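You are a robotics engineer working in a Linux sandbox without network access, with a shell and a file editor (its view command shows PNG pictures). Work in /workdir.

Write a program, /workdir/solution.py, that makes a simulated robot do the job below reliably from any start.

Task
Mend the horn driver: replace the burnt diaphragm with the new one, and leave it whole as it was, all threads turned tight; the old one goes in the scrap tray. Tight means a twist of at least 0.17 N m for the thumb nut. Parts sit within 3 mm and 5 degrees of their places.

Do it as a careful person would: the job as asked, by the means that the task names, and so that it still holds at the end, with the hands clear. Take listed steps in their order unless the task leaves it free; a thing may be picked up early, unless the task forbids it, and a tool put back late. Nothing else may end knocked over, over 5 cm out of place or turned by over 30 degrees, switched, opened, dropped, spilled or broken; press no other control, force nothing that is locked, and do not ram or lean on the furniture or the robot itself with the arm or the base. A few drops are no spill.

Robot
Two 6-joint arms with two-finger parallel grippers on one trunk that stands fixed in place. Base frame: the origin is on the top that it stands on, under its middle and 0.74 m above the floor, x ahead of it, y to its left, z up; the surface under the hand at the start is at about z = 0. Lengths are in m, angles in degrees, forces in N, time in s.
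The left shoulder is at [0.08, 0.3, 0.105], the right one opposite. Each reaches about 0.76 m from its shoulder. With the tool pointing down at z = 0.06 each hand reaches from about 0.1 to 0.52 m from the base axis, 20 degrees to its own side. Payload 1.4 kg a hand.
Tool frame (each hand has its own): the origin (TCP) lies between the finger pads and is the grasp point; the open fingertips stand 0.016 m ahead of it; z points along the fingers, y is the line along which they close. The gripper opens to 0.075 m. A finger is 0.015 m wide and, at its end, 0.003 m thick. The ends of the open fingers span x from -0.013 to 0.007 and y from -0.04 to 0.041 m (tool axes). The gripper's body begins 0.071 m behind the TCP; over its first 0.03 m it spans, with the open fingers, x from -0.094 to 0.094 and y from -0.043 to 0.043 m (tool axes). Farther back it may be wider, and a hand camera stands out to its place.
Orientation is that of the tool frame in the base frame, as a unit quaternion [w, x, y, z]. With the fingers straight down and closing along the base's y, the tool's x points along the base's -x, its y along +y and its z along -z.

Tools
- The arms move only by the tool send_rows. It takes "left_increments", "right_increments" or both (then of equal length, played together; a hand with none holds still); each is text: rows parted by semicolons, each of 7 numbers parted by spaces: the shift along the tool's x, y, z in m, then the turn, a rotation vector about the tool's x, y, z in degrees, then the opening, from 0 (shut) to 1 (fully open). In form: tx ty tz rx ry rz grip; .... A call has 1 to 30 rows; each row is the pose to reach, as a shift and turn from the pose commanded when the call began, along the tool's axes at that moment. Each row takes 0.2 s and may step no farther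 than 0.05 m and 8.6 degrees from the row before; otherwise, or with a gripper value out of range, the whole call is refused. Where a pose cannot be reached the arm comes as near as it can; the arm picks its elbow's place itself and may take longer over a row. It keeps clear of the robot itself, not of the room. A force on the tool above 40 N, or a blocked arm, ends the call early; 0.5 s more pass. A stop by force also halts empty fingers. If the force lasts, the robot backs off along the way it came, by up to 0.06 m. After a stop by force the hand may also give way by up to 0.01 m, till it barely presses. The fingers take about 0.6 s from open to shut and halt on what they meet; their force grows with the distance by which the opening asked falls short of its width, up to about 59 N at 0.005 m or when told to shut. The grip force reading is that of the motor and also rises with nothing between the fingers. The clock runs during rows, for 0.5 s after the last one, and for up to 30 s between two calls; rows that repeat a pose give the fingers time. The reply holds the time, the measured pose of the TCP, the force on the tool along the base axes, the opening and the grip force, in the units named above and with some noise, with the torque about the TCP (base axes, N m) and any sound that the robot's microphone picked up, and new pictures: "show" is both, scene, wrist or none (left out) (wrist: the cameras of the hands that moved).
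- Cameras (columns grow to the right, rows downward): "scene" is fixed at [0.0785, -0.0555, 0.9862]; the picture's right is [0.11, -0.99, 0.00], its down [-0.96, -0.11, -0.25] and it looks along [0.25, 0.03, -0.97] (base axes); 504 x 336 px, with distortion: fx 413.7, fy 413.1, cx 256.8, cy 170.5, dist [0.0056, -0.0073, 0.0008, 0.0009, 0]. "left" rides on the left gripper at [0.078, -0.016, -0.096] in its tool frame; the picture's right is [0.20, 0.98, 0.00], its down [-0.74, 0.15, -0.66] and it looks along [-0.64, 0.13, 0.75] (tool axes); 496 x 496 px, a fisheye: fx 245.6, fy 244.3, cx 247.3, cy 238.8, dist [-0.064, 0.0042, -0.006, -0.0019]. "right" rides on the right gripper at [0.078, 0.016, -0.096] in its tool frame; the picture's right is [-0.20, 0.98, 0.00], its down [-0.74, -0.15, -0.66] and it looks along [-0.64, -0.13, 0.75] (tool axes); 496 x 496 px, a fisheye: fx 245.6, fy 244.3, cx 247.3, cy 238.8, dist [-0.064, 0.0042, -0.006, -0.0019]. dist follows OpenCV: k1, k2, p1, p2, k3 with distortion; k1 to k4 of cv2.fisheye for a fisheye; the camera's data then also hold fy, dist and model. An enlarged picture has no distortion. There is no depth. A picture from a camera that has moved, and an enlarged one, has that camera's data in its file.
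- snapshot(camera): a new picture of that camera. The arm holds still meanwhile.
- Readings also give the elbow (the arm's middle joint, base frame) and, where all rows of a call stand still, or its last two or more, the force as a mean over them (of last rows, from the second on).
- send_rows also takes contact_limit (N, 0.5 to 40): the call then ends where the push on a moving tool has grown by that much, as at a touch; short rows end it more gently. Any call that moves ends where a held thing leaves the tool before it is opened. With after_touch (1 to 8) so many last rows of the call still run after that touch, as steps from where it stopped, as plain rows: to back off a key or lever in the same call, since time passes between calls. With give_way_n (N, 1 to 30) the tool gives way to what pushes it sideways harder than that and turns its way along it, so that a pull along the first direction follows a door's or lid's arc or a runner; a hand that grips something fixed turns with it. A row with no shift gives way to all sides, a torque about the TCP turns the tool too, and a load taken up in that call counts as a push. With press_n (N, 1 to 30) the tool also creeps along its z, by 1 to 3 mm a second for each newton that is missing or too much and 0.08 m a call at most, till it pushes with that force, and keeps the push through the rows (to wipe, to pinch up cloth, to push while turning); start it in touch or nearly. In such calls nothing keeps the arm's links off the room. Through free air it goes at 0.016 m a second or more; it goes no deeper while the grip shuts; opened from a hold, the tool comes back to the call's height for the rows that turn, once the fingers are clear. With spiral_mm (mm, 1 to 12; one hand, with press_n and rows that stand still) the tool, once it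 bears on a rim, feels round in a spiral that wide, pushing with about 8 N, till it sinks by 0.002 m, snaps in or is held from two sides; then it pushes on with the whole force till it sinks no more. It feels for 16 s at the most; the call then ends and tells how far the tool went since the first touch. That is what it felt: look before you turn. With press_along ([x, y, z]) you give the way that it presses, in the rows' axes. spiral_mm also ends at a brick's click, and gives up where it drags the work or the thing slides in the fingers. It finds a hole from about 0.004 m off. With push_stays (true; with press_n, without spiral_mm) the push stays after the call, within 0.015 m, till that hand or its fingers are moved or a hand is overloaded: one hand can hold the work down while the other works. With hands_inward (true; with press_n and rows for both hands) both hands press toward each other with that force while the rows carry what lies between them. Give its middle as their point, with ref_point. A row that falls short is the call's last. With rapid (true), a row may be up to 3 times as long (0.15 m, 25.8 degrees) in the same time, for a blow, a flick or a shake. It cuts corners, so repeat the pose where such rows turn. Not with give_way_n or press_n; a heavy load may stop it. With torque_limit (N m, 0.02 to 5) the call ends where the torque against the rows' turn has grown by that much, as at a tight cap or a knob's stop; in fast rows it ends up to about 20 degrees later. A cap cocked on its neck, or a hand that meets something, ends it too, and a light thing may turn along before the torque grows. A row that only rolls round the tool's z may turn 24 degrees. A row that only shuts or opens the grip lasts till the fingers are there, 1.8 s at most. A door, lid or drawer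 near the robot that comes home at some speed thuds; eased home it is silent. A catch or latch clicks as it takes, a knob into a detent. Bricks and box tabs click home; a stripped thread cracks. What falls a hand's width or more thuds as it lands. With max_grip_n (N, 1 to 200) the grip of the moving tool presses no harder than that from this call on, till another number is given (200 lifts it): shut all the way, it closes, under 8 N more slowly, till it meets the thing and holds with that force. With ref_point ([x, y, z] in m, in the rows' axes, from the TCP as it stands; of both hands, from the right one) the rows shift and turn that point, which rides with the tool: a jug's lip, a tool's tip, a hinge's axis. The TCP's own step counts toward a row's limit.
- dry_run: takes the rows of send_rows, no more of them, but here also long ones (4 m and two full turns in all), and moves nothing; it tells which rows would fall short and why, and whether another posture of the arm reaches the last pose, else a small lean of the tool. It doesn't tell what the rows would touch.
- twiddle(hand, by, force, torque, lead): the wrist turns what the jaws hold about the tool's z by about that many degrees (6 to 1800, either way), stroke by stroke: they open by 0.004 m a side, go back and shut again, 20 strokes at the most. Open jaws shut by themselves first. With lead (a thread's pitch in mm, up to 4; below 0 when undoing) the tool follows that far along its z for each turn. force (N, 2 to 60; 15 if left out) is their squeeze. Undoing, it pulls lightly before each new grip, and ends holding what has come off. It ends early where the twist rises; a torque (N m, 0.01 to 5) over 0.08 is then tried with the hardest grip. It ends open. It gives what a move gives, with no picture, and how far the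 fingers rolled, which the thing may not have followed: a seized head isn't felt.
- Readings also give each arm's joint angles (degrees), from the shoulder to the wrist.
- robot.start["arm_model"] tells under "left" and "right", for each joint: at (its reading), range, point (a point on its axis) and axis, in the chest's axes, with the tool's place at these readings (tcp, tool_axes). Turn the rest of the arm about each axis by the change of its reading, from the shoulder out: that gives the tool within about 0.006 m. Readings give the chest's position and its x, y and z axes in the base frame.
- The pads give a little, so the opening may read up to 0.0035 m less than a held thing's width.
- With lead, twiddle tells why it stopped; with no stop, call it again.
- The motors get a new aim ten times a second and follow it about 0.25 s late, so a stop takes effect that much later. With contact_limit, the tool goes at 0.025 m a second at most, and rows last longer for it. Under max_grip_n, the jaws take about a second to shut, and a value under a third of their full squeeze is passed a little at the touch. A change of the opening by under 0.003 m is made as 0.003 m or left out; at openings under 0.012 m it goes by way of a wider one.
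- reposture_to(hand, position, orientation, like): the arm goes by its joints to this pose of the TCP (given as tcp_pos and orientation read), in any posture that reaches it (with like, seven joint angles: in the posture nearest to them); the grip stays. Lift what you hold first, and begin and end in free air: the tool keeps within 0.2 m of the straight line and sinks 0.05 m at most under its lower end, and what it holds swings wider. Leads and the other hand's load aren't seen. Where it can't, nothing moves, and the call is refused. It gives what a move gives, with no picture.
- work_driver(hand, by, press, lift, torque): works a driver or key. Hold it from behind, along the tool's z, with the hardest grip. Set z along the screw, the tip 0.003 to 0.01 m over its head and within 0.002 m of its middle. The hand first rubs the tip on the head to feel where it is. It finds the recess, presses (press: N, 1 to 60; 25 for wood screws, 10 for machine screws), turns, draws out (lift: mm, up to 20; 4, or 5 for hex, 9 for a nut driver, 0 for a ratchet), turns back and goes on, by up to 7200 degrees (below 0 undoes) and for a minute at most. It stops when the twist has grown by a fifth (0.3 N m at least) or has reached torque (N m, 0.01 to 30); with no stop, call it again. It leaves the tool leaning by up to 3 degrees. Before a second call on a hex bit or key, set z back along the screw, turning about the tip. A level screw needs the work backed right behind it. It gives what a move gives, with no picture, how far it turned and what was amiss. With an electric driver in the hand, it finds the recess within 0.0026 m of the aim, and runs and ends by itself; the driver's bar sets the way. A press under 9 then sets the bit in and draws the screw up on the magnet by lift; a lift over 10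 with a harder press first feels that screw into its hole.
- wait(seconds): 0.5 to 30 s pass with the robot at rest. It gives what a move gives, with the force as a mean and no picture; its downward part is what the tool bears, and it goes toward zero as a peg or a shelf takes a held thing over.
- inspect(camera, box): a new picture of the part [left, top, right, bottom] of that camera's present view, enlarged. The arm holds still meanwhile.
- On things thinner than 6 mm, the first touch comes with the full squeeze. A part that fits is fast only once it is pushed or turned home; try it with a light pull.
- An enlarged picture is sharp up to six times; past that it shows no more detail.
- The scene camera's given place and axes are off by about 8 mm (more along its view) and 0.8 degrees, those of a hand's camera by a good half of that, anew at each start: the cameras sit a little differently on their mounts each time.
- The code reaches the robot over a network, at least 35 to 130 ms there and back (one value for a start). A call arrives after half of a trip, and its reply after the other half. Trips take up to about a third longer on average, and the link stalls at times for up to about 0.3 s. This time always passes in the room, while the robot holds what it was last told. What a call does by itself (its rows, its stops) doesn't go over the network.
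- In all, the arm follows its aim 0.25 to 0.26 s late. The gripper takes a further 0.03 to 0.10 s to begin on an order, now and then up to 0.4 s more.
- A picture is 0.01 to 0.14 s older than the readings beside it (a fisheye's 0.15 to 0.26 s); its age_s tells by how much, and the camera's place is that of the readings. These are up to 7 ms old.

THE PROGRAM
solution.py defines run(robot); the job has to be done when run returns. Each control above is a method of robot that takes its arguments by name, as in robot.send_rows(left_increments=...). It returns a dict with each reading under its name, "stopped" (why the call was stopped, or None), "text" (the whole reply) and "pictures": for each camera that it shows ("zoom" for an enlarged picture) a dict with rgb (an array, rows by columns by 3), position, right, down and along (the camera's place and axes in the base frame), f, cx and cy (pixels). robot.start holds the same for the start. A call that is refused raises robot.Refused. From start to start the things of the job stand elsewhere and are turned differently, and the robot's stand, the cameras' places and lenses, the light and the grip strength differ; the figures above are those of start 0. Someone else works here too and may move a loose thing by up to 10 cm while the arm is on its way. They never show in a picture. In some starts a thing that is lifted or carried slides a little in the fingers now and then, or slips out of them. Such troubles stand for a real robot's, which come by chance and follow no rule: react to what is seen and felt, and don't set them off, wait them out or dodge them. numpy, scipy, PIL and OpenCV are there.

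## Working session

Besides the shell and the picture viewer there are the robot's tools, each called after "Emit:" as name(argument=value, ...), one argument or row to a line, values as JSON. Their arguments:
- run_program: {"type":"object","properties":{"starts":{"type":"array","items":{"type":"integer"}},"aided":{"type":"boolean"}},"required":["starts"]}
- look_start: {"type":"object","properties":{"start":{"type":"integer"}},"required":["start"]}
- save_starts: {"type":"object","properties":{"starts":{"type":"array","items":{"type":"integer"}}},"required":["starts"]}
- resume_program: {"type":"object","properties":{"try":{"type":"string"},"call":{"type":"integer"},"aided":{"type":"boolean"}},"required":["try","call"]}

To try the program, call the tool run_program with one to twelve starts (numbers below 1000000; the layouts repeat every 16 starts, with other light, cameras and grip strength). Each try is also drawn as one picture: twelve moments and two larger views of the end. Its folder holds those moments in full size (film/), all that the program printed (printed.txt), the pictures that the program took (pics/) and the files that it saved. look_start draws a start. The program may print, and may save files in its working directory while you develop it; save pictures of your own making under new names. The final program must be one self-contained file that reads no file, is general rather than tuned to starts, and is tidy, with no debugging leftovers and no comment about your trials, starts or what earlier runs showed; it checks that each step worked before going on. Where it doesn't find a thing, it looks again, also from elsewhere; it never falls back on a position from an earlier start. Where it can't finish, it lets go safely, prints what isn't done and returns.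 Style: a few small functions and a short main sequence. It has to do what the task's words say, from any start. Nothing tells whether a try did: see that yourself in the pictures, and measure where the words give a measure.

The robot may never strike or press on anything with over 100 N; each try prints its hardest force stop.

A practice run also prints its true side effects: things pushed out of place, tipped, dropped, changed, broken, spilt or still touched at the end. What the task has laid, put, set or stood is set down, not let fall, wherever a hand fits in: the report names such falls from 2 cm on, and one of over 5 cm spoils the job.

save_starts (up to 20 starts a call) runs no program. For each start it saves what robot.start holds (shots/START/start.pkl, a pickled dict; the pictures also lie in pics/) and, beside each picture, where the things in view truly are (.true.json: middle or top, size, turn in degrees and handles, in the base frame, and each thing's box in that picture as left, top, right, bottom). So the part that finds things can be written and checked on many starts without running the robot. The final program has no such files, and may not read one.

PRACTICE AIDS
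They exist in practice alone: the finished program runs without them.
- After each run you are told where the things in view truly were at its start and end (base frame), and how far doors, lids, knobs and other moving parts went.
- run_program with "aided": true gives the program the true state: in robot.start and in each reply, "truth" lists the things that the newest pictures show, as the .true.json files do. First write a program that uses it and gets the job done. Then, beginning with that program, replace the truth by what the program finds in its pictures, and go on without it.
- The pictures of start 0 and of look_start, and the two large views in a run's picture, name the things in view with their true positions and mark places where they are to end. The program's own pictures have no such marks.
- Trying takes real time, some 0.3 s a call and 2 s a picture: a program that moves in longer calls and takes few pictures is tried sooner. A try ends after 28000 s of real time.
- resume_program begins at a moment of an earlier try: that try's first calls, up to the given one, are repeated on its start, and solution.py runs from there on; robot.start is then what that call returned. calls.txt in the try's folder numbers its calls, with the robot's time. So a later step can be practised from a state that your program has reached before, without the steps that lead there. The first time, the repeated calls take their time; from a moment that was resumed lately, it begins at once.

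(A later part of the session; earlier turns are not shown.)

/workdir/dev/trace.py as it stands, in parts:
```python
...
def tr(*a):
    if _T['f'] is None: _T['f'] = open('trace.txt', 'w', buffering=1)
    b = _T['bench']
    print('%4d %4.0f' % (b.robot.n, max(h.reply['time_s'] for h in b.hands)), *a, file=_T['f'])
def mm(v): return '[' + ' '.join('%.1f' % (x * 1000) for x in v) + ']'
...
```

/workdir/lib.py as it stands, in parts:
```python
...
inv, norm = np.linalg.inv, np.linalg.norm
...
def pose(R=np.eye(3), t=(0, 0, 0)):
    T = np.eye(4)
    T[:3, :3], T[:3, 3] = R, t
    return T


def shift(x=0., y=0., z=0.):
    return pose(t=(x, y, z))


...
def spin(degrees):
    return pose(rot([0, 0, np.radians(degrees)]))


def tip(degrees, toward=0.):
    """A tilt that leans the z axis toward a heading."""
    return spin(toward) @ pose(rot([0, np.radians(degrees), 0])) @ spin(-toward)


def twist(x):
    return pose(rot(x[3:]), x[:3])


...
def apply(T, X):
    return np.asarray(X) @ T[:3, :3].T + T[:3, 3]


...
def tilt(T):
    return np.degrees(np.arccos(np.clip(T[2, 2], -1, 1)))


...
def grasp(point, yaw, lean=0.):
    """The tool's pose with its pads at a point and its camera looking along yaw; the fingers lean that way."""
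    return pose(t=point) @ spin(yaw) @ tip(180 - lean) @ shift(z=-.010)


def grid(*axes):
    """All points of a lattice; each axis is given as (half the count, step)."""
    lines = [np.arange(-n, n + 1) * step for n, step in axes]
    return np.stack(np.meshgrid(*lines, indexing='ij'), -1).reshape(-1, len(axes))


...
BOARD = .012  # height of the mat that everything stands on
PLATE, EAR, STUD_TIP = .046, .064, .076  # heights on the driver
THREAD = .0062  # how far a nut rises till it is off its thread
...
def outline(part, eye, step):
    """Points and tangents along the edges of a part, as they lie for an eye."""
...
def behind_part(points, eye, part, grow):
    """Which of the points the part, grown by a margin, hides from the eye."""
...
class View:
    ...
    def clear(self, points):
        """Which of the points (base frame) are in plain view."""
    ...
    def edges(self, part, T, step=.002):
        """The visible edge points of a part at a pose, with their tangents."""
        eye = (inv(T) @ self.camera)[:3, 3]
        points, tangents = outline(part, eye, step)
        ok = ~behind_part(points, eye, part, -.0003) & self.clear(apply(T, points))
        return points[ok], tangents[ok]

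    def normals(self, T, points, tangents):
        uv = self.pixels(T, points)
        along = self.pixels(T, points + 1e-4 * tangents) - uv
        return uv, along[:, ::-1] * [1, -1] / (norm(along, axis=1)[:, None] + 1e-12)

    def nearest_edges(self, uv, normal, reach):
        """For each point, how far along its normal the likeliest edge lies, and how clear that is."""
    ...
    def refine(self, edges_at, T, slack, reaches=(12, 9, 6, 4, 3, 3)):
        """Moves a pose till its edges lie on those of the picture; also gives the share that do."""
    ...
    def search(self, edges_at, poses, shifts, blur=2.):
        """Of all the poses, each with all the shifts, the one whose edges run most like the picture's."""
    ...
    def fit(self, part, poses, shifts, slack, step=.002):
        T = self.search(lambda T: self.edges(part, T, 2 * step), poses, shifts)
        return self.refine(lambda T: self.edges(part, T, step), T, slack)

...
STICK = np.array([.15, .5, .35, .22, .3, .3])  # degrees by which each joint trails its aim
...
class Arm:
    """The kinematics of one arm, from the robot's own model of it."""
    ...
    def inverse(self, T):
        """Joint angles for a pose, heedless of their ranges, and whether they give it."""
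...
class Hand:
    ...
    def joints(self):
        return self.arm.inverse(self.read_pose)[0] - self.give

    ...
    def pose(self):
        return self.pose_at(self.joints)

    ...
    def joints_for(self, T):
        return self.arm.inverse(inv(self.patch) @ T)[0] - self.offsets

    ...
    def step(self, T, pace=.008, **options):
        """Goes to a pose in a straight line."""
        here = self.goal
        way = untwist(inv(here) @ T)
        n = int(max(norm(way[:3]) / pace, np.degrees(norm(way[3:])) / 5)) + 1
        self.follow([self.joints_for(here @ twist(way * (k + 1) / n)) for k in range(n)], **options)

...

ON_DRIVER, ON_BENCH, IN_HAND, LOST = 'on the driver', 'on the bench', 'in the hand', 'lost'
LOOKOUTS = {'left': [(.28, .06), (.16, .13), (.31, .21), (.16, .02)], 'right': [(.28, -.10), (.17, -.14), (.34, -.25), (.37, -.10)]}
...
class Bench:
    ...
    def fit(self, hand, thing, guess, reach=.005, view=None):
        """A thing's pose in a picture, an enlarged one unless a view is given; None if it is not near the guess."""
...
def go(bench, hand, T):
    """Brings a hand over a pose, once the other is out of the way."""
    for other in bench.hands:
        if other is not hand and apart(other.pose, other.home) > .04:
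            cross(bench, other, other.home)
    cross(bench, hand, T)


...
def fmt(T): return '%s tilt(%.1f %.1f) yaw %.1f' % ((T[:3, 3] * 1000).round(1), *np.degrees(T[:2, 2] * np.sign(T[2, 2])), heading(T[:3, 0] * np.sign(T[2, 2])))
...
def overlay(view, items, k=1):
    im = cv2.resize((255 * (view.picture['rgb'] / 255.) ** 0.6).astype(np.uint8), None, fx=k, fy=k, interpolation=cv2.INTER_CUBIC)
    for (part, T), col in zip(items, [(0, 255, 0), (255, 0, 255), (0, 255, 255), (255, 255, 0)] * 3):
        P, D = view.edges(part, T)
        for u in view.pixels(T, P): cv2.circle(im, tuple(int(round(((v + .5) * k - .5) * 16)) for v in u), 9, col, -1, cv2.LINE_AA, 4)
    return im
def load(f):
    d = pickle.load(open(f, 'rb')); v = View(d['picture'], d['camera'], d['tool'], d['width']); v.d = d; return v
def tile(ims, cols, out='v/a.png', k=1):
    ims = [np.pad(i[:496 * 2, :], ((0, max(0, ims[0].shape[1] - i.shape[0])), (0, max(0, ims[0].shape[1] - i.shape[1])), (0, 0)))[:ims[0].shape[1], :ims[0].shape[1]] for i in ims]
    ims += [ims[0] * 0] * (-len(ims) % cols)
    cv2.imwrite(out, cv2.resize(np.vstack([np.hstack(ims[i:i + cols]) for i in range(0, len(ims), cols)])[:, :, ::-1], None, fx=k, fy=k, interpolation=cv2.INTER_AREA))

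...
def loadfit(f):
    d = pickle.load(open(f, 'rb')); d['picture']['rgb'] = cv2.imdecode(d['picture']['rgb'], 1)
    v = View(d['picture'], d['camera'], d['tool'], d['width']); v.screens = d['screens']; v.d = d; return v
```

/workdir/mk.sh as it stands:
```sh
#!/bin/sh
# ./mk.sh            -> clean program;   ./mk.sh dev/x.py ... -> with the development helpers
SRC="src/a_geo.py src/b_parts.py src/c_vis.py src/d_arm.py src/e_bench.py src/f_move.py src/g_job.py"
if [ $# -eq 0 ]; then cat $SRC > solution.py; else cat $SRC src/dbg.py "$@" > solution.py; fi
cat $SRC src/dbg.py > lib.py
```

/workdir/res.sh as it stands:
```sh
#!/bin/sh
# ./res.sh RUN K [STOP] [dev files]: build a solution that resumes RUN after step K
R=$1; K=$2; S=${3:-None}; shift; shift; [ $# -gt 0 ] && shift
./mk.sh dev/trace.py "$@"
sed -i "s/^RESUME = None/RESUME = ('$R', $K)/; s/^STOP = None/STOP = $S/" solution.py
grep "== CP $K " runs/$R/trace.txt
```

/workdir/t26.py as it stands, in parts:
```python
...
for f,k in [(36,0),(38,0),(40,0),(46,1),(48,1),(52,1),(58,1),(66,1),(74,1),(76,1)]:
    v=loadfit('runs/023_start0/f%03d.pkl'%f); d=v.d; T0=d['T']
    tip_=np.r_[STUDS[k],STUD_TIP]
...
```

```bash
cd /workdir; cat > t27.py <<'E'
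from lib import *
L=pickle.load(open('runs/025_start0/joints.pkl','rb'))
arm=Arm(pickle.load(open('shots/0/start.pkl','rb')),'left')
L=[l for l in L if l[0]=='left']
C=np.array([arm.inverse(l[3])[0] for l in L]); Q=np.array([l[4] for l in L]); free=np.array([l[5] for l in L])
im=np.full((1000,1500,3),255,np.uint8)
for j in range(6):
    ox,oy=250+500*(j%3),250+500*(j//3)
    cv2.line(im,(ox-250,oy),(ox+250,oy),(200,200,200)); cv2.line(im,(ox,oy-250),(ox,oy+250),(200,200,200))
    E=(C-Q)[:,j]; m=np.median(E[12:])
    for k in range(12,len(L)-12):
        if free[k] and len(L[k][2])<=3 and free[k-1]:
            dq=Q[k,j]-Q[k-1,j]
            cv2.circle(im,(int(ox+200*np.clip(dq,-1.2,1.2)),int(oy-300*(E[k]-m))),3,(0,0,255),-1)
    for s in (1,-1): cv2.line(im,(ox-250,int(oy-300*s*STICK[j])),(ox+250,int(oy-300*s*STICK[j])),(255,0,0))
cv2.imwrite('v/a.png',im)
for k in range(14,34):
    aim0,lag0,give0=L[k][1]
    print(k,len(L[k][2]),int(free[k]),'want',(L[k][2][-1]-aim0)[:5],'dcmd',(C[k]-C[k-1])[:5],'dq',(Q[k]-Q[k-1])[:5])
E
python3 t27.py
```

```text
14 3 1 want [ 0.11  0.25  4.11 -4.38  0.81] dcmd [ 0.11  0.22  4.84 -4.56  0.81] dq [ 0.24  0.29  3.99 -4.03  0.85]
15 1 1 want [-0.13 -0.04  0.12 -0.36 -0.04] dcmd [-0.64 -0.04  0.12 -0.36 -0.04] dq [-0.4   0.12  0.3  -0.53 -0.05]
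16 1 1 want [-0.07 -0.16 -0.18  0.17  0.01] dcmd [-0.07 -0.78 -0.69  0.43  0.01] dq [ 0.05  0.14 -0.4   0.38 -0.03]
17 1 1 want [-0.12 -0.29  0.22 -0.21  0.04] dcmd [-0.12 -0.3   0.7  -0.44  0.04] dq [-0.05 -0.08  0.08 -0.1   0.1 ]
18 1 1 want [ 0.16 -0.55  0.53 -0.4   0.26] dcmd [ 0.8  -0.55  0.53 -0.4   0.33] dq [ 0.3  -0.86  1.13 -0.99  0.13]
19 1 1 want [ 0.2   0.31 -0.6   0.59  0.13] dcmd [ 0.2   1.   -0.7   0.6   0.13] dq [ 0.2   0.16 -0.09  0.34  0.34]
20 1 1 want [-0.    0.15 -0.51  0.25 -0.21] dcmd [-0.    0.15 -0.51  0.25 -0.8 ] dq [-0.05  0.09 -0.61  0.26 -0.26]
21 1 1 want [ 0.05  0.06  0.1  -0.01 -0.15] dcmd [ 0.05  0.06  0.5  -0.01 -0.15] dq [ 0.14 -0.01  0.04  0.06 -0.04]
22 2 0 want [-0.1   0.11  1.01 -1.06 -0.11] dcmd [-0.1   0.11  1.16 -1.42 -0.11] dq [-0.03  0.08  0.75 -0.99 -0.06]
23 2 0 want [-0.01  0.05  0.8  -0.85 -0.  ] dcmd [-0.01  0.05  0.8  -0.85 -0.  ] dq [-0.    0.03  0.03 -0.06 -0.  ]
24 2 0 want [-0.01  0.05  0.69 -0.74 -0.  ] dcmd [-0.    0.05  0.69 -0.74 -0.  ] dq [ 0.03 -0.26  0.35 -0.35  0.01]
25 13 0 want [-0.2  -0.28 -0.76  1.04 -0.03] dcmd [-0.74 -1.27 -0.76  1.47 -0.04] dq [-0.33  0.71 -0.37  0.78 -0.12]
26 13 0 want [-0.14 -0.14  0.16 -0.03 -0.02] dcmd [ 0.5  -0.14  0.16 -0.28 -0.02] dq [ 0.17 -0.32  0.51 -0.56 -0.18]
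27 2 0 want [ 0.4   0.24  0.78 -1.01  0.06] dcmd [ 0.4   1.18  0.77 -1.19  0.06] dq [ 0.02  0.03  0.63 -0.76 -0.2 ]
28 1 0 want [-0.    0.05  0.6  -0.66 -0.  ] dcmd [-0.    0.05  0.61 -0.66 -0.  ] dq [ 0.01 -0.01  0.04 -0.02  0.  ]
29 2 0 want [-0.01  0.07  0.63 -0.69 -0.  ] dcmd [-0.    0.06  0.63 -0.69 -0.  ] dq [-0.02 -0.15  0.24 -0.25 -0.06]
30 1 0 want [-0.09 -0.04 -1.71  1.79 -0.49] dcmd [-0.73 -0.03 -2.41  2.23 -0.5 ] dq [-0.33  0.33 -0.49  0.47  0.05]
31 3 1 want [ 0.03  0.22 -2.63  2.72  0.06] dcmd [ 0.03  0.28 -2.64  2.73  0.06] dq [-0.07  0.86 -2.59  2.35 -0.35]
32 1 1 want [ 0.12 -1.25  0.5  -0.23  0.79] dcmd [ 0.67 -1.28  0.76 -0.58  1.24] dq [ 0.45 -0.86 -0.12  0.12  0.91]
33 3 1 want [ 0.68  0.28  0.24  0.7  -1.71] dcmd [ 0.68  1.28  0.23  1.14 -2.51] dq [ 0.76  0.01  0.57  0.38 -1.77]
```

View /workdir/v/a.png

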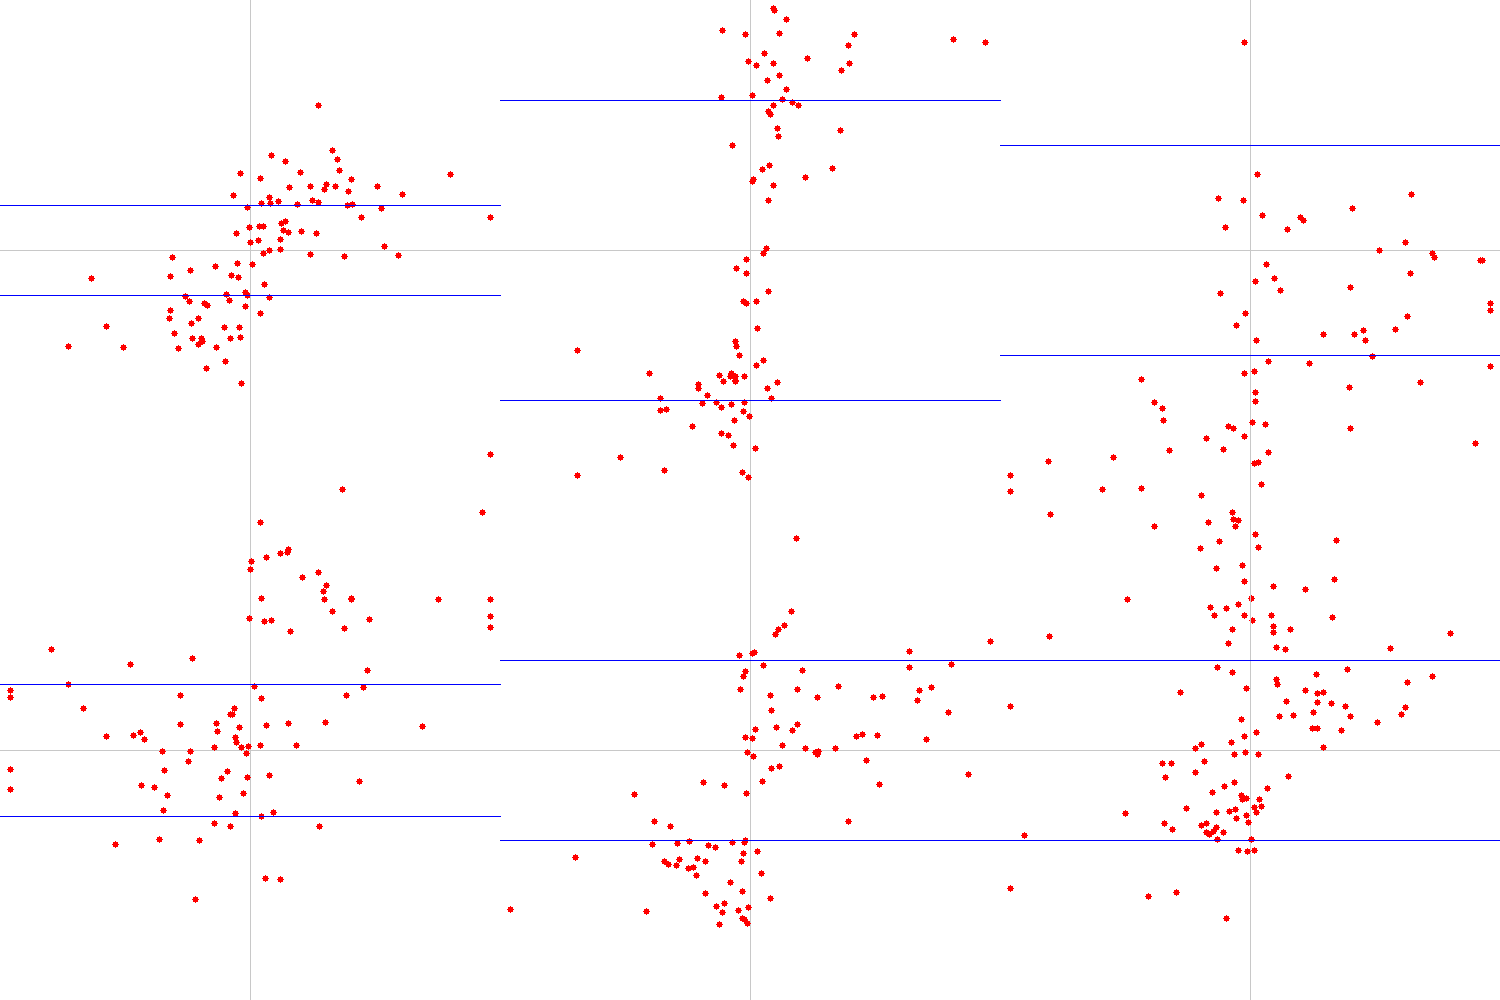

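```bash
cd /workdir; cat > dev/x_creep.py <<'E'

def screw_on(bench, thing):
    hand = bench.hands[0]
    T = grasp([.26, .05, .14], -50, 8)
    go(bench, hand, T); hand.step(T)
    rng = np.random.default_rng(0)
    for size in (.001, .001, .001, .002, .002, .002, .005, .005, .02):
        d = rng.normal(size=3); d *= size / norm(d)
        hand.aim = hand.joints
        q0, P0 = hand.joints, hand.pose
        want = hand.joints_for(shift(*d) @ P0)
        hand.step(shift(*d) @ P0)
        line = [hand.joints - want]; xs = [hand.pose[:3, 3] - P0[:3, 3] - d]
        for w in (.5, .5, 1, 2):
            hand.reply = bench.robot.wait(seconds=w)
            line.append(hand.joints - want); xs.append(hand.pose[:3, 3] - P0[:3, 3] - d)
        tr('MOVE', mm(d), (want - q0)[:5])
        tr('   ', *[l[:5] for l in (line[0], line[1], line[2], line[4])])
        tr('   ', *[mm(x) for x in xs])
E
./res.sh 023_start0 9 10 dev/x_creep.py
```

```text
 583  818 == CP 9 call 583
```

Emit:
resume_program(
  try="023_start0",
  call=581,
)

```text
start 0: the program ran to its end; ended at 895 s after 50 calls; force stops 0; side effects: none; picture: runs/026_start0/film.png
truly, at the start (base frame, m): horn driver magnet middle [0.3, 0.004, 0.05], turned -85.0 degrees; new diaphragm middle [0.147, 0.128, 0.023], turned 25.0 degrees; back cover middle [0.309, 0.005, 0.078], turned -85.0 degrees; thumb nut middle [0.358, 0.009, 0.086], turned -85.0 degrees; thumb nut middle [0.267, 0.052, 0.086], turned -85.0 degrees; thumb nut middle [0.276, -0.048, 0.086], turned -85.0 degrees; scrap top [0.33, -0.245, 0.016], turned -90.0 degrees; orange band t-shirt middle [0.394, 0.395, 0.039], its own corners (two of the hem, then the upper outer ends) [[0.396, 0.325, 0.001], [0.362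, 0.404, 0.002], [0.491, 0.406, 0.001], [0.324, 0.337, 0.001]], the middle of its top edge [0.452, 0.468, 0.009], 17% lying open; scrap tray middle [0.33, -0.245, 0.025], turned -90.0 degrees; yellow patch lead middle [0.391, -0.395, 0.003]; yellow patch plug middle [0.257, -0.381, 0.007], turned -101.0 degrees; green patch lead middle [0.391, -0.46, 0.003]; yellow patch plug middle [0.257, -0.409, 0.007], turned -167.0 degrees; green patch plug middle [0.257, -0.446, 0.007], turned -127.0 degrees; green patch plug middle [0.257, -0.474, 0.007], turned -100.0 degrees; horn driver leaflet middle [0.599, -0.14, 0.133], turned -101.0 degrees
truly, at the end (base frame, m): horn driver magnet middle [0.3, 0.004, 0.05], turned -85.0 degrees; back cover middle [0.309, 0.004, 0.078], turned -85.0 degrees; thumb nut middle [0.358, 0.009, 0.086], turned -121.0 degrees; thumb nut middle [0.233, 0.114, 0.022], turned -38.0 degrees; thumb nut middle [0.261, -0.136, 0.022], turned -57.0 degrees; burnt diaphragm middle [0.329, -0.246, 0.027], turned -127.0 degrees; scrap top [0.33, -0.245, 0.016], turned -90.0 degrees; scrap tray middle [0.33, -0.245, 0.025], turned -90.0 degrees; orange band t-shirt middle [0.394, 0.395, 0.039], its own corners (two of the hem, then the upper outer ends) [[0.396, 0.325, 0.001], [0.362, 0.404, 0.002], [0.491, 0.406, 0.001], [0.324, 0.337, 0.001]], the middle of its top edge [0.451, 0.468, 0.009], 17% lying open; yellow patch plug middle [0.257, -0.381, 0.007], turned -101.0 degrees; yellow patch plug middle [0.257, -0.409, 0.007], turned -167.0 degrees; yellow patch lead middle [0.391, -0.395, 0.003]; green patch plug middle [0.257, -0.446, 0.007], turned -127.0 degrees; green patch plug middle [0.257, -0.474, 0.007], turned -100.0 degrees; green patch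 lead middle [0.391, -0.46, 0.003]; red patch lead middle [0.05, 0.445, 0.003]
Not done: tighten the thumb nut 3
```

```bash
cd /workdir; cut -c10-200 runs/026_start0/trace.txt
```

```text
 == STEP 10 screw_on thumb nut 2
 MOVE [0.2 -0.2 1.0] [-0.    0.08 -0.32  0.24 -0.  ]
     [-0.01 -0.03 -0.21 -0.02  0.01] [-0.02 -0.17 -0.05 -0.2  -0.05] [-0.02 -0.17 -0.05 -0.2  -0.05] [-0.03 -0.13 -0.14 -0.15 -0.05]
     [0.5 -0.7 1.0] [0.5 -0.8 1.1] [0.5 -0.8 1.1] [0.6 -0.8 1.2] [0.6 -0.9 1.3]
 MOVE [0.2 -0.8 0.6] [ 0.06  0.18 -0.34  0.16  0.01]
     [-0.04  0.46 -0.64  0.34  0.05] [-0.04  0.46 -0.61  0.32  0.05] [-0.04  0.46 -0.61  0.32  0.05] [-0.02  0.48 -0.63  0.32  0.06]
     [1.1 -0.8 0.4] [1.1 -0.8 0.3] [1.1 -0.8 0.3] [1.1 -0.8 0.3] [1.1 -0.9 0.3]
 MOVE [0.7 0.5 -0.4] [-0.16 -0.    0.1  -0.09 -0.02]
     [-0.12 -0.19  0.19 -0.05  0.02] [-0.33 -0.19  0.24 -0.21  0.06] [-0.35 -0.19  0.24 -0.22  0.06] [-0.39 -0.12  0.19 -0.14 -0.  ]
     [0.4 1.1 0.2] [1.7 1.5 -0.1] [1.8 1.6 -0.1] [1.8 1.6 -0.1] [1.7 1.7 -0.2]
 MOVE [-1.8 -0.9 0.1] [ 0.34 -0.09  0.1  -0.    0.05]
     [-0.19  0.06 -0.04 -0.02  0.03] [-0.15  0.17 -0.13  0.07 -0.01] [-0.15  0.17 -0.13  0.07 -0.01] [-0.12  0.14 -0.07  0.04 -0.  ]
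     [1.2 0.6 -0.2] [0.9 0.3 -0.3] [0.9 0.3 -0.3] [0.8 0.3 -0.3] [0.7 0.3 -0.4]
 MOVE [-1.8 -0.2 -0.9] [ 0.26 -0.24  0.5  -0.26  0.04]
     [ 0.23 -0.01  0.11 -0.1   0.05] [ 0.24 -0.02  0.15 -0.13  0.06] [ 0.24 -0.02  0.15 -0.13  0.06] [ 0.25 -0.04  0.17 -0.13  0.06]
     [-0.8 -0.6 -0.5] [-0.9 -0.6 -0.6] [-0.9 -0.6 -0.6] [-0.9 -0.6 -0.6] [-1.0 -0.6 -0.6]
 MOVE [-1.5 -1.1 -0.7] [ 0.33 -0.02  0.17 -0.15  0.05]
     [ 0.18  0.09  0.01 -0.06 -0.09] [ 0.2   0.08  0.03 -0.06 -0.09] [ 0.2   0.08  0.03 -0.06 -0.09] [ 0.2   0.04  0.09 -0.09 -0.09]
     [-0.9 -1.0 -0.5] [-1.0 -1.0 -0.5] [-1.0 -1.0 -0.5] [-1.1 -0.9 -0.5] [-1.1 -0.9 -0.6]
 MOVE [1.8 4.6 -0.6] [-0.74 -0.59  0.83 -0.25 -0.1 ]
     [ 0.58 -0.07 -0.05  0.07  0.33] [ 0.57 -0.06 -0.04  0.04  0.33] [ 0.56 -0.08 -0.01  0.04  0.33] [ 0.54 -0.09 -0.    0.05  0.34]
     [-1.9 -1.3 0.6] [-1.9 -1.3 0.5] [-1.9 -1.2 0.5] [-1.9 -1.2 0.5] [-1.9 -1.1 0.5]
 MOVE [4.4 -2.1 1.1] [-0.38  1.   -1.45  0.45 -0.05]
     [-0.16 -0.17  0.07 -0.06 -0.12] [-0.19 -0.32  0.23 -0.23 -0.18] [-0.21 -0.31  0.22 -0.23 -0.17] [-0.21 -0.27  0.16 -0.2  -0.17]
     [0.4 0.5 0.6] [0.4 0.5 0.6] [0.5 0.5 0.6] [0.5 0.5 0.6] [0.6 0.4 0.7]
 MOVE [15.4 1.6 -12.7] [-2.22  1.66  0.88 -2.55 -0.33]
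     [-0.42  0.39 -0.4   0.43 -0.27] [-0.35  0.33 -0.33  0.36 -0.1 ] [-0.35  0.33 -0.33  0.36 -0.1 ] [-0.45  0.38 -0.37  0.41 -0.27]
     [1.4 1.2 -0.3] [1.4 1.2 -0.3] [1.4 1.2 -0.3] [1.5 1.3 -0.4] [1.5 1.3 -0.4]
 == CP 10 call 631
  MISHAP stop
```

```bash
cd /workdir; cat > t28.py <<'E'
from lib import *
import glob
def model(p):
    R,lo,hi,hole,foot=p
    return [(0,0,R,lo,hi,'tbs12'),(0,0,hole,hi-.001,hi,'t'),(0,0,hole,0,.001,'b'),(0,0,foot,0,lo,'tbs')]
p0=np.array([.0125,.007,.020,.0032,.0075])
ims=[]
for f in (81,82,108):
    v=loadfit('runs/023_start0/f%03d.pkl'%f); c=apply(v.d['T'],[0,0,.012])
    poses=[shift(*c)@spin(a)@tip(90)@spin(15)@shift(z=-.012) for a in range(0,360,15)]
    T,q=v.fit(model(p0),poses,grid((5,.001),(5,.001),(5,.002)),[.01]*3+[.1]*3,.0008)
    def cost(x,reach):
        part=model(np.r_[.0125,x[6],.020,x[7],x[8]]); 
        return part, T@twist(x[:6])
    for foot in (.007,.00725,.0075,.00775,.008):
      out=[]
      for lo in (.0065,.007,.0075,.008):
        part=model([.0125,lo,lo+.013,.0032,foot])
        out.append('%.2f'%v.refine(lambda T:v.edges(part,T,.0008),T,[.01]*3+[.1]*3)[1])
      print(f,foot,*out)
    print(f,q,fmt(T)); ims.append(overlay(v,[(model(p0),T)],2))
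tile(ims,3,k=.66)
E
python3 t28.py
```

```text
81 0.007 0.30 0.45 0.29 0.27
81 0.00725 0.36 0.45 0.33 0.28
81 0.0075 0.42 0.46 0.37 0.26
81 0.00775 0.46 0.56 0.43 0.30
81 0.008 0.46 0.70 0.45 0.34
81 0.42534351348876953 [ 321.4 -129.1   23.4] tilt(-56.8 6.9) yaw -92.0
82 0.007 0.40 0.46 0.39 0.37
82 0.00725 0.50 0.48 0.46 0.40
82 0.0075 0.51 0.54 0.54 0.43
82 0.00775 0.56 0.66 0.52 0.46
82 0.008 0.56 0.72 0.55 0.48
82 0.5396619439125061 [ 321.6 -129.1   22.9] tilt(-56.9 7.0) yaw -92.9
108 0.007 0.40 0.46 0.42 0.30
108 0.00725 0.29 0.46 0.34 0.30
108 0.0075 0.38 0.47 0.39 0.33
108 0.00775 0.46 0.51 0.38 0.29
108 0.008 0.47 0.72 0.45 0.39
108 0.4722595810890198 [ 322.  -129.3   22.6] tilt(-56.8 7.6) yaw -97.1
```

View /workdir/v/a.png

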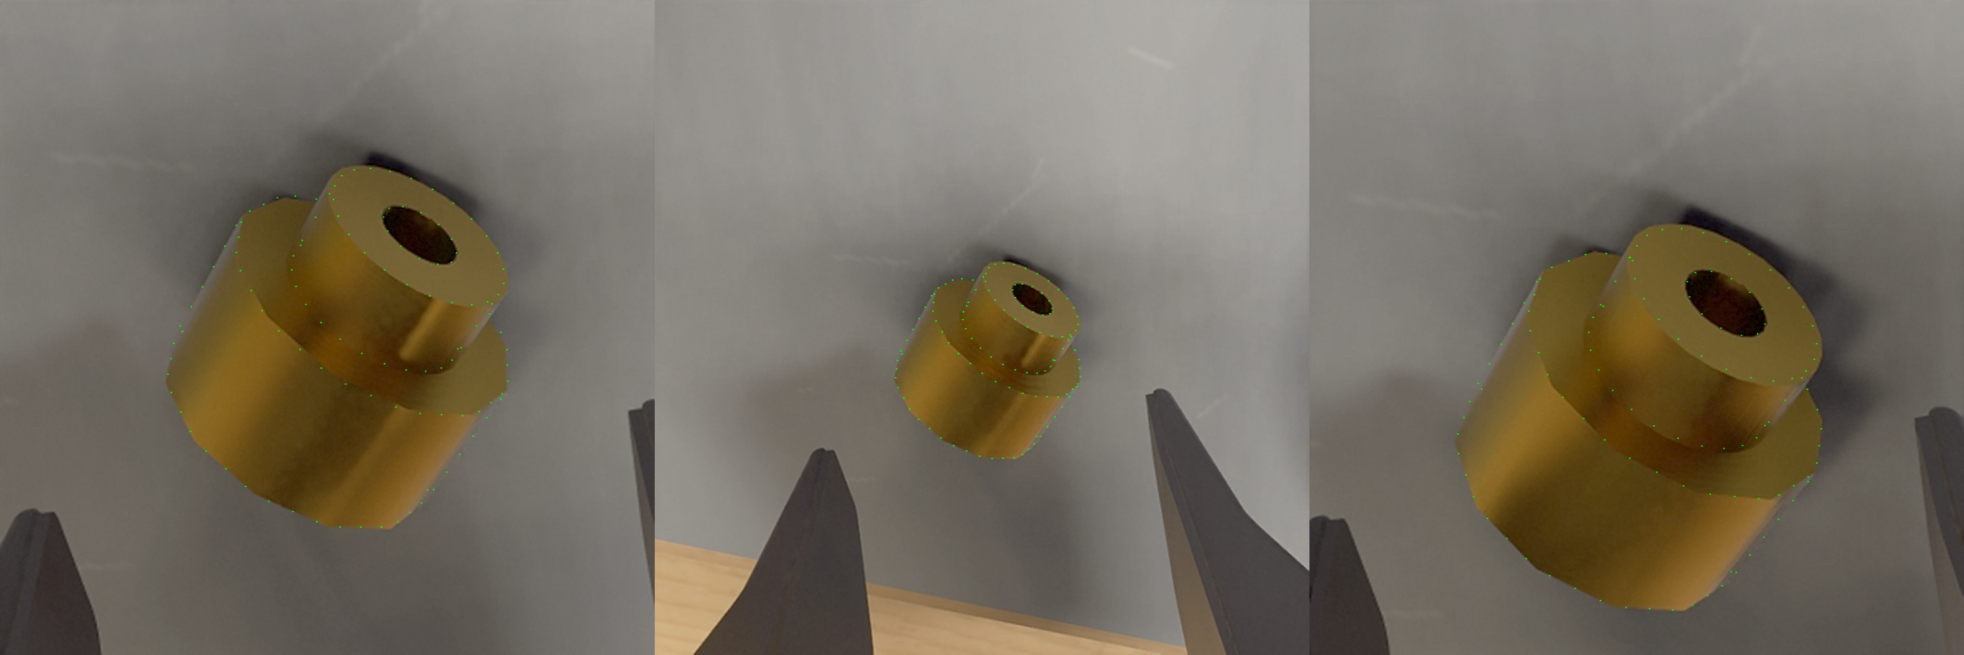

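```bash
cd /workdir; cat > t29.py <<'E'
from lib import *
import glob,re
def model(R,lo,hi,hole,foot):
    return [(0,0,R,lo,hi,'tbs12'),(0,0,hole,hi-.001,hi,'t'),(0,0,hole,0,.001,'b'),(0,0,foot,0,lo,'bs')]
items=[]
for r in ('022_start0','022_start10','023_start0','024_start0'):
    for l in open('runs/%s/trace.txt'%r):
        m=re.search(r'fit thumb nut . (on the driver|in the hand|on the bench) f(\d+) (0\.[5-9]\d)',l)
        if m: items.append((m[1],'runs/%s/f%03d.pkl'%(r,int(m[2]))))
for kind in ('on the driver','on the bench','in the hand'):
    fs=[f for k,f in items if k==kind]; fs=fs[::max(1,len(fs)//12)]
    V=[loadfit(f) for f in fs]
    for p in [(.0125,.007,.020,.0032,.0083),(.0125,.007,.020,.0032,.008),(.0125,.007,.020,.0033,.008),(.0125,.007,.020,.0031,.008),(.01255,.007,.020,.0032,.008),(.01255,.00695,.02005,.0032,.008)]:
        part=model(*p); out=[]
        for v in V:
            T,q=v.refine(lambda T:v.edges(part,T,.0008),v.d['T'],[.01]*3+[.1]*3)
            ray=v.camera[:3,3]-T[:3,3]; ray/=norm(ray)
            ref=v.d['guess'] if kind=='on the driver' else v.d['T']
            out.append((q,(T-ref)[:3,3]@ray*1000,tilt(T)))
        out=np.array(out); print(kind,len(V),p,'q %.3f along %.2f +- %.2f tilt %.2f'%(out[:,0].mean(),out[:,1].mean(),out[:,1].std(),out[:,2].mean()))
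E
python3 t29.py
```

```text
on the driver 8 (0.0125, 0.007, 0.02, 0.0032, 0.0083) q 0.845 along 0.59 +- 0.38 tilt 0.19
on the driver 8 (0.0125, 0.007, 0.02, 0.0032, 0.008) q 0.851 along 0.59 +- 0.38 tilt 0.19
on the driver 8 (0.0125, 0.007, 0.02, 0.0033, 0.008) q 0.887 along 0.58 +- 0.38 tilt 0.19
on the driver 8 (0.0125, 0.007, 0.02, 0.0031, 0.008) q 0.786 along 0.59 +- 0.38 tilt 0.19
on the driver 8 (0.01255, 0.007, 0.02, 0.0032, 0.008) q 0.836 along 0.11 +- 0.38 tilt 0.22
on the driver 8 (0.01255, 0.00695, 0.02005, 0.0032, 0.008) q 0.839 along -0.08 +- 0.39 tilt 0.17
on the bench 10 (0.0125, 0.007, 0.02, 0.0032, 0.0083) q 0.762 along -0.00 +- 0.00 tilt 0.41
on the bench 10 (0.0125, 0.007, 0.02, 0.0032, 0.008) q 0.770 along -0.00 +- 0.01 tilt 0.41
on the bench 10 (0.0125, 0.007, 0.02, 0.0033, 0.008) q 0.798 along -0.00 +- 0.01 tilt 0.42
on the bench 10 (0.0125, 0.007, 0.02, 0.0031, 0.008) q 0.698 along -0.00 +- 0.01 tilt 0.41
on the bench 10 (0.01255, 0.007, 0.02, 0.0032, 0.008) q 0.745 along -0.49 +- 0.02 tilt 0.44
on the bench 10 (0.01255, 0.00695, 0.02005, 0.0032, 0.008) q 0.753 along -0.69 +- 0.02 tilt 0.40
in the hand 15 (0.0125, 0.007, 0.02, 0.0032, 0.0083) q 0.706 along 0.00 +- 0.00 tilt 0.47
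in the hand 15 (0.0125, 0.007, 0.02, 0.0032, 0.008) q 0.758 along 0.05 +- 0.32 tilt 0.45
in the hand 15 (0.0125, 0.007, 0.02, 0.0033, 0.008) q 0.822 along 0.04 +- 0.32 tilt 0.45
in the hand 15 (0.0125, 0.007, 0.02, 0.0031, 0.008) q 0.695 along 0.05 +- 0.32 tilt 0.45
in the hand 15 (0.01255, 0.007, 0.02, 0.0032, 0.008) q 0.739 along -0.26 +- 0.34 tilt 0.46
in the hand 15 (0.01255, 0.00695, 0.02005, 0.0032, 0.008) q 0.731 along -0.52 +- 0.34 tilt 0.44
```

```bash
cd /workdir; cat > t30.py <<'E'
from lib import *
import glob,re
fs=[]
for r in ('022_start0','022_start10','023_start0'):
    for l in open('runs/%s/trace.txt'%r):
        m=re.search(r'sight . f(\d+) (0\.[5-9]\d)',l)
        if m and not (r=='023_start0' and int(m[1])>32): fs.append('runs/%s/f%03d.pkl'%(r,int(m[1])))
V=[loadfit(f) for f in fs]
for v in V:
    part=[(0,0,.072,.008,.036,'s'),(0,0,.070,.035,.045,'s')]+v.d['part'][2:]
    v.T,q=v.refine(lambda T:v.edges(part,T,.001),v.d['T'],[.02]*3+[.1]*3,(6,4,3,3)); v.part=part
print(len(V))
def share(r,z,kind):
    good=n=0
    for v in V:
        eye=(inv(v.T)@v.camera)[:3,3]
        P,D=outline([(0,0,r,z,z,kind)],eye,.002)
        occl=[(0,0,.072,.009,.035,''),(0,0,.070,.001,.045,'')]+v.part[2:]
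        ok=~behind_part(P,eye,occl,-.0003)&v.clear(apply(v.T,P))
        if ok.sum()<3: continue
        uv,nn=v.normals(v.T,P[ok],D[ok]); off,cl=v.nearest_edges(uv,nn,3)
        good+=(cl*(abs(off)<.6)).sum(); n+=ok.sum()
    return '%.2f'%(good/max(n,1))
for name,rs,zs in (('ferrite top',(.071,.0715,.072),(.034,.0345,.035,.0355,.036,.037)),('ferrite bottom',(.072,),(.006,.007,.008,.009,.010,.011,.012)),('plate',(.0688,.069,.0692,.0695,.07),(.0445,.045,.0455,.046)),('ledge',(.070,),(.035,.036,.037,.038)),('base',(.070,),(0,.001,.002))):
    print(name,zs)
    for r in rs: print('  ',r,*[share(r,z,'t') for z in zs])
E
python3 t30.py
```

```text
33
ferrite top (0.034, 0.0345, 0.035, 0.0355, 0.036, 0.037)
   0.071 0.00 0.00 0.11 0.17 0.22 0.09
   0.0715 0.00 0.00 0.09 0.07 0.10 0.31
   0.072 0.41 0.44 0.55 0.58 0.46 0.27
ferrite bottom (0.006, 0.007, 0.008, 0.009, 0.01, 0.011, 0.012)
   0.072 0.26 0.26 0.32 0.34 0.40 0.60 0.46
plate (0.0445, 0.045, 0.0455, 0.046)
   0.0688 0.00 0.37 0.23 0.34
   0.069 0.00 0.49 0.62 0.77
   0.0692 0.00 0.51 0.59 0.61
   0.0695 0.00 0.26 0.24 0.18
   0.07 0.21 0.32 0.33 0.24
ledge (0.035, 0.036, 0.037, 0.038)
   0.07 0.13 0.19 0.59 0.39
base (0, 0.001, 0.002)
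   0.07 0.08 0.33 0.27
```

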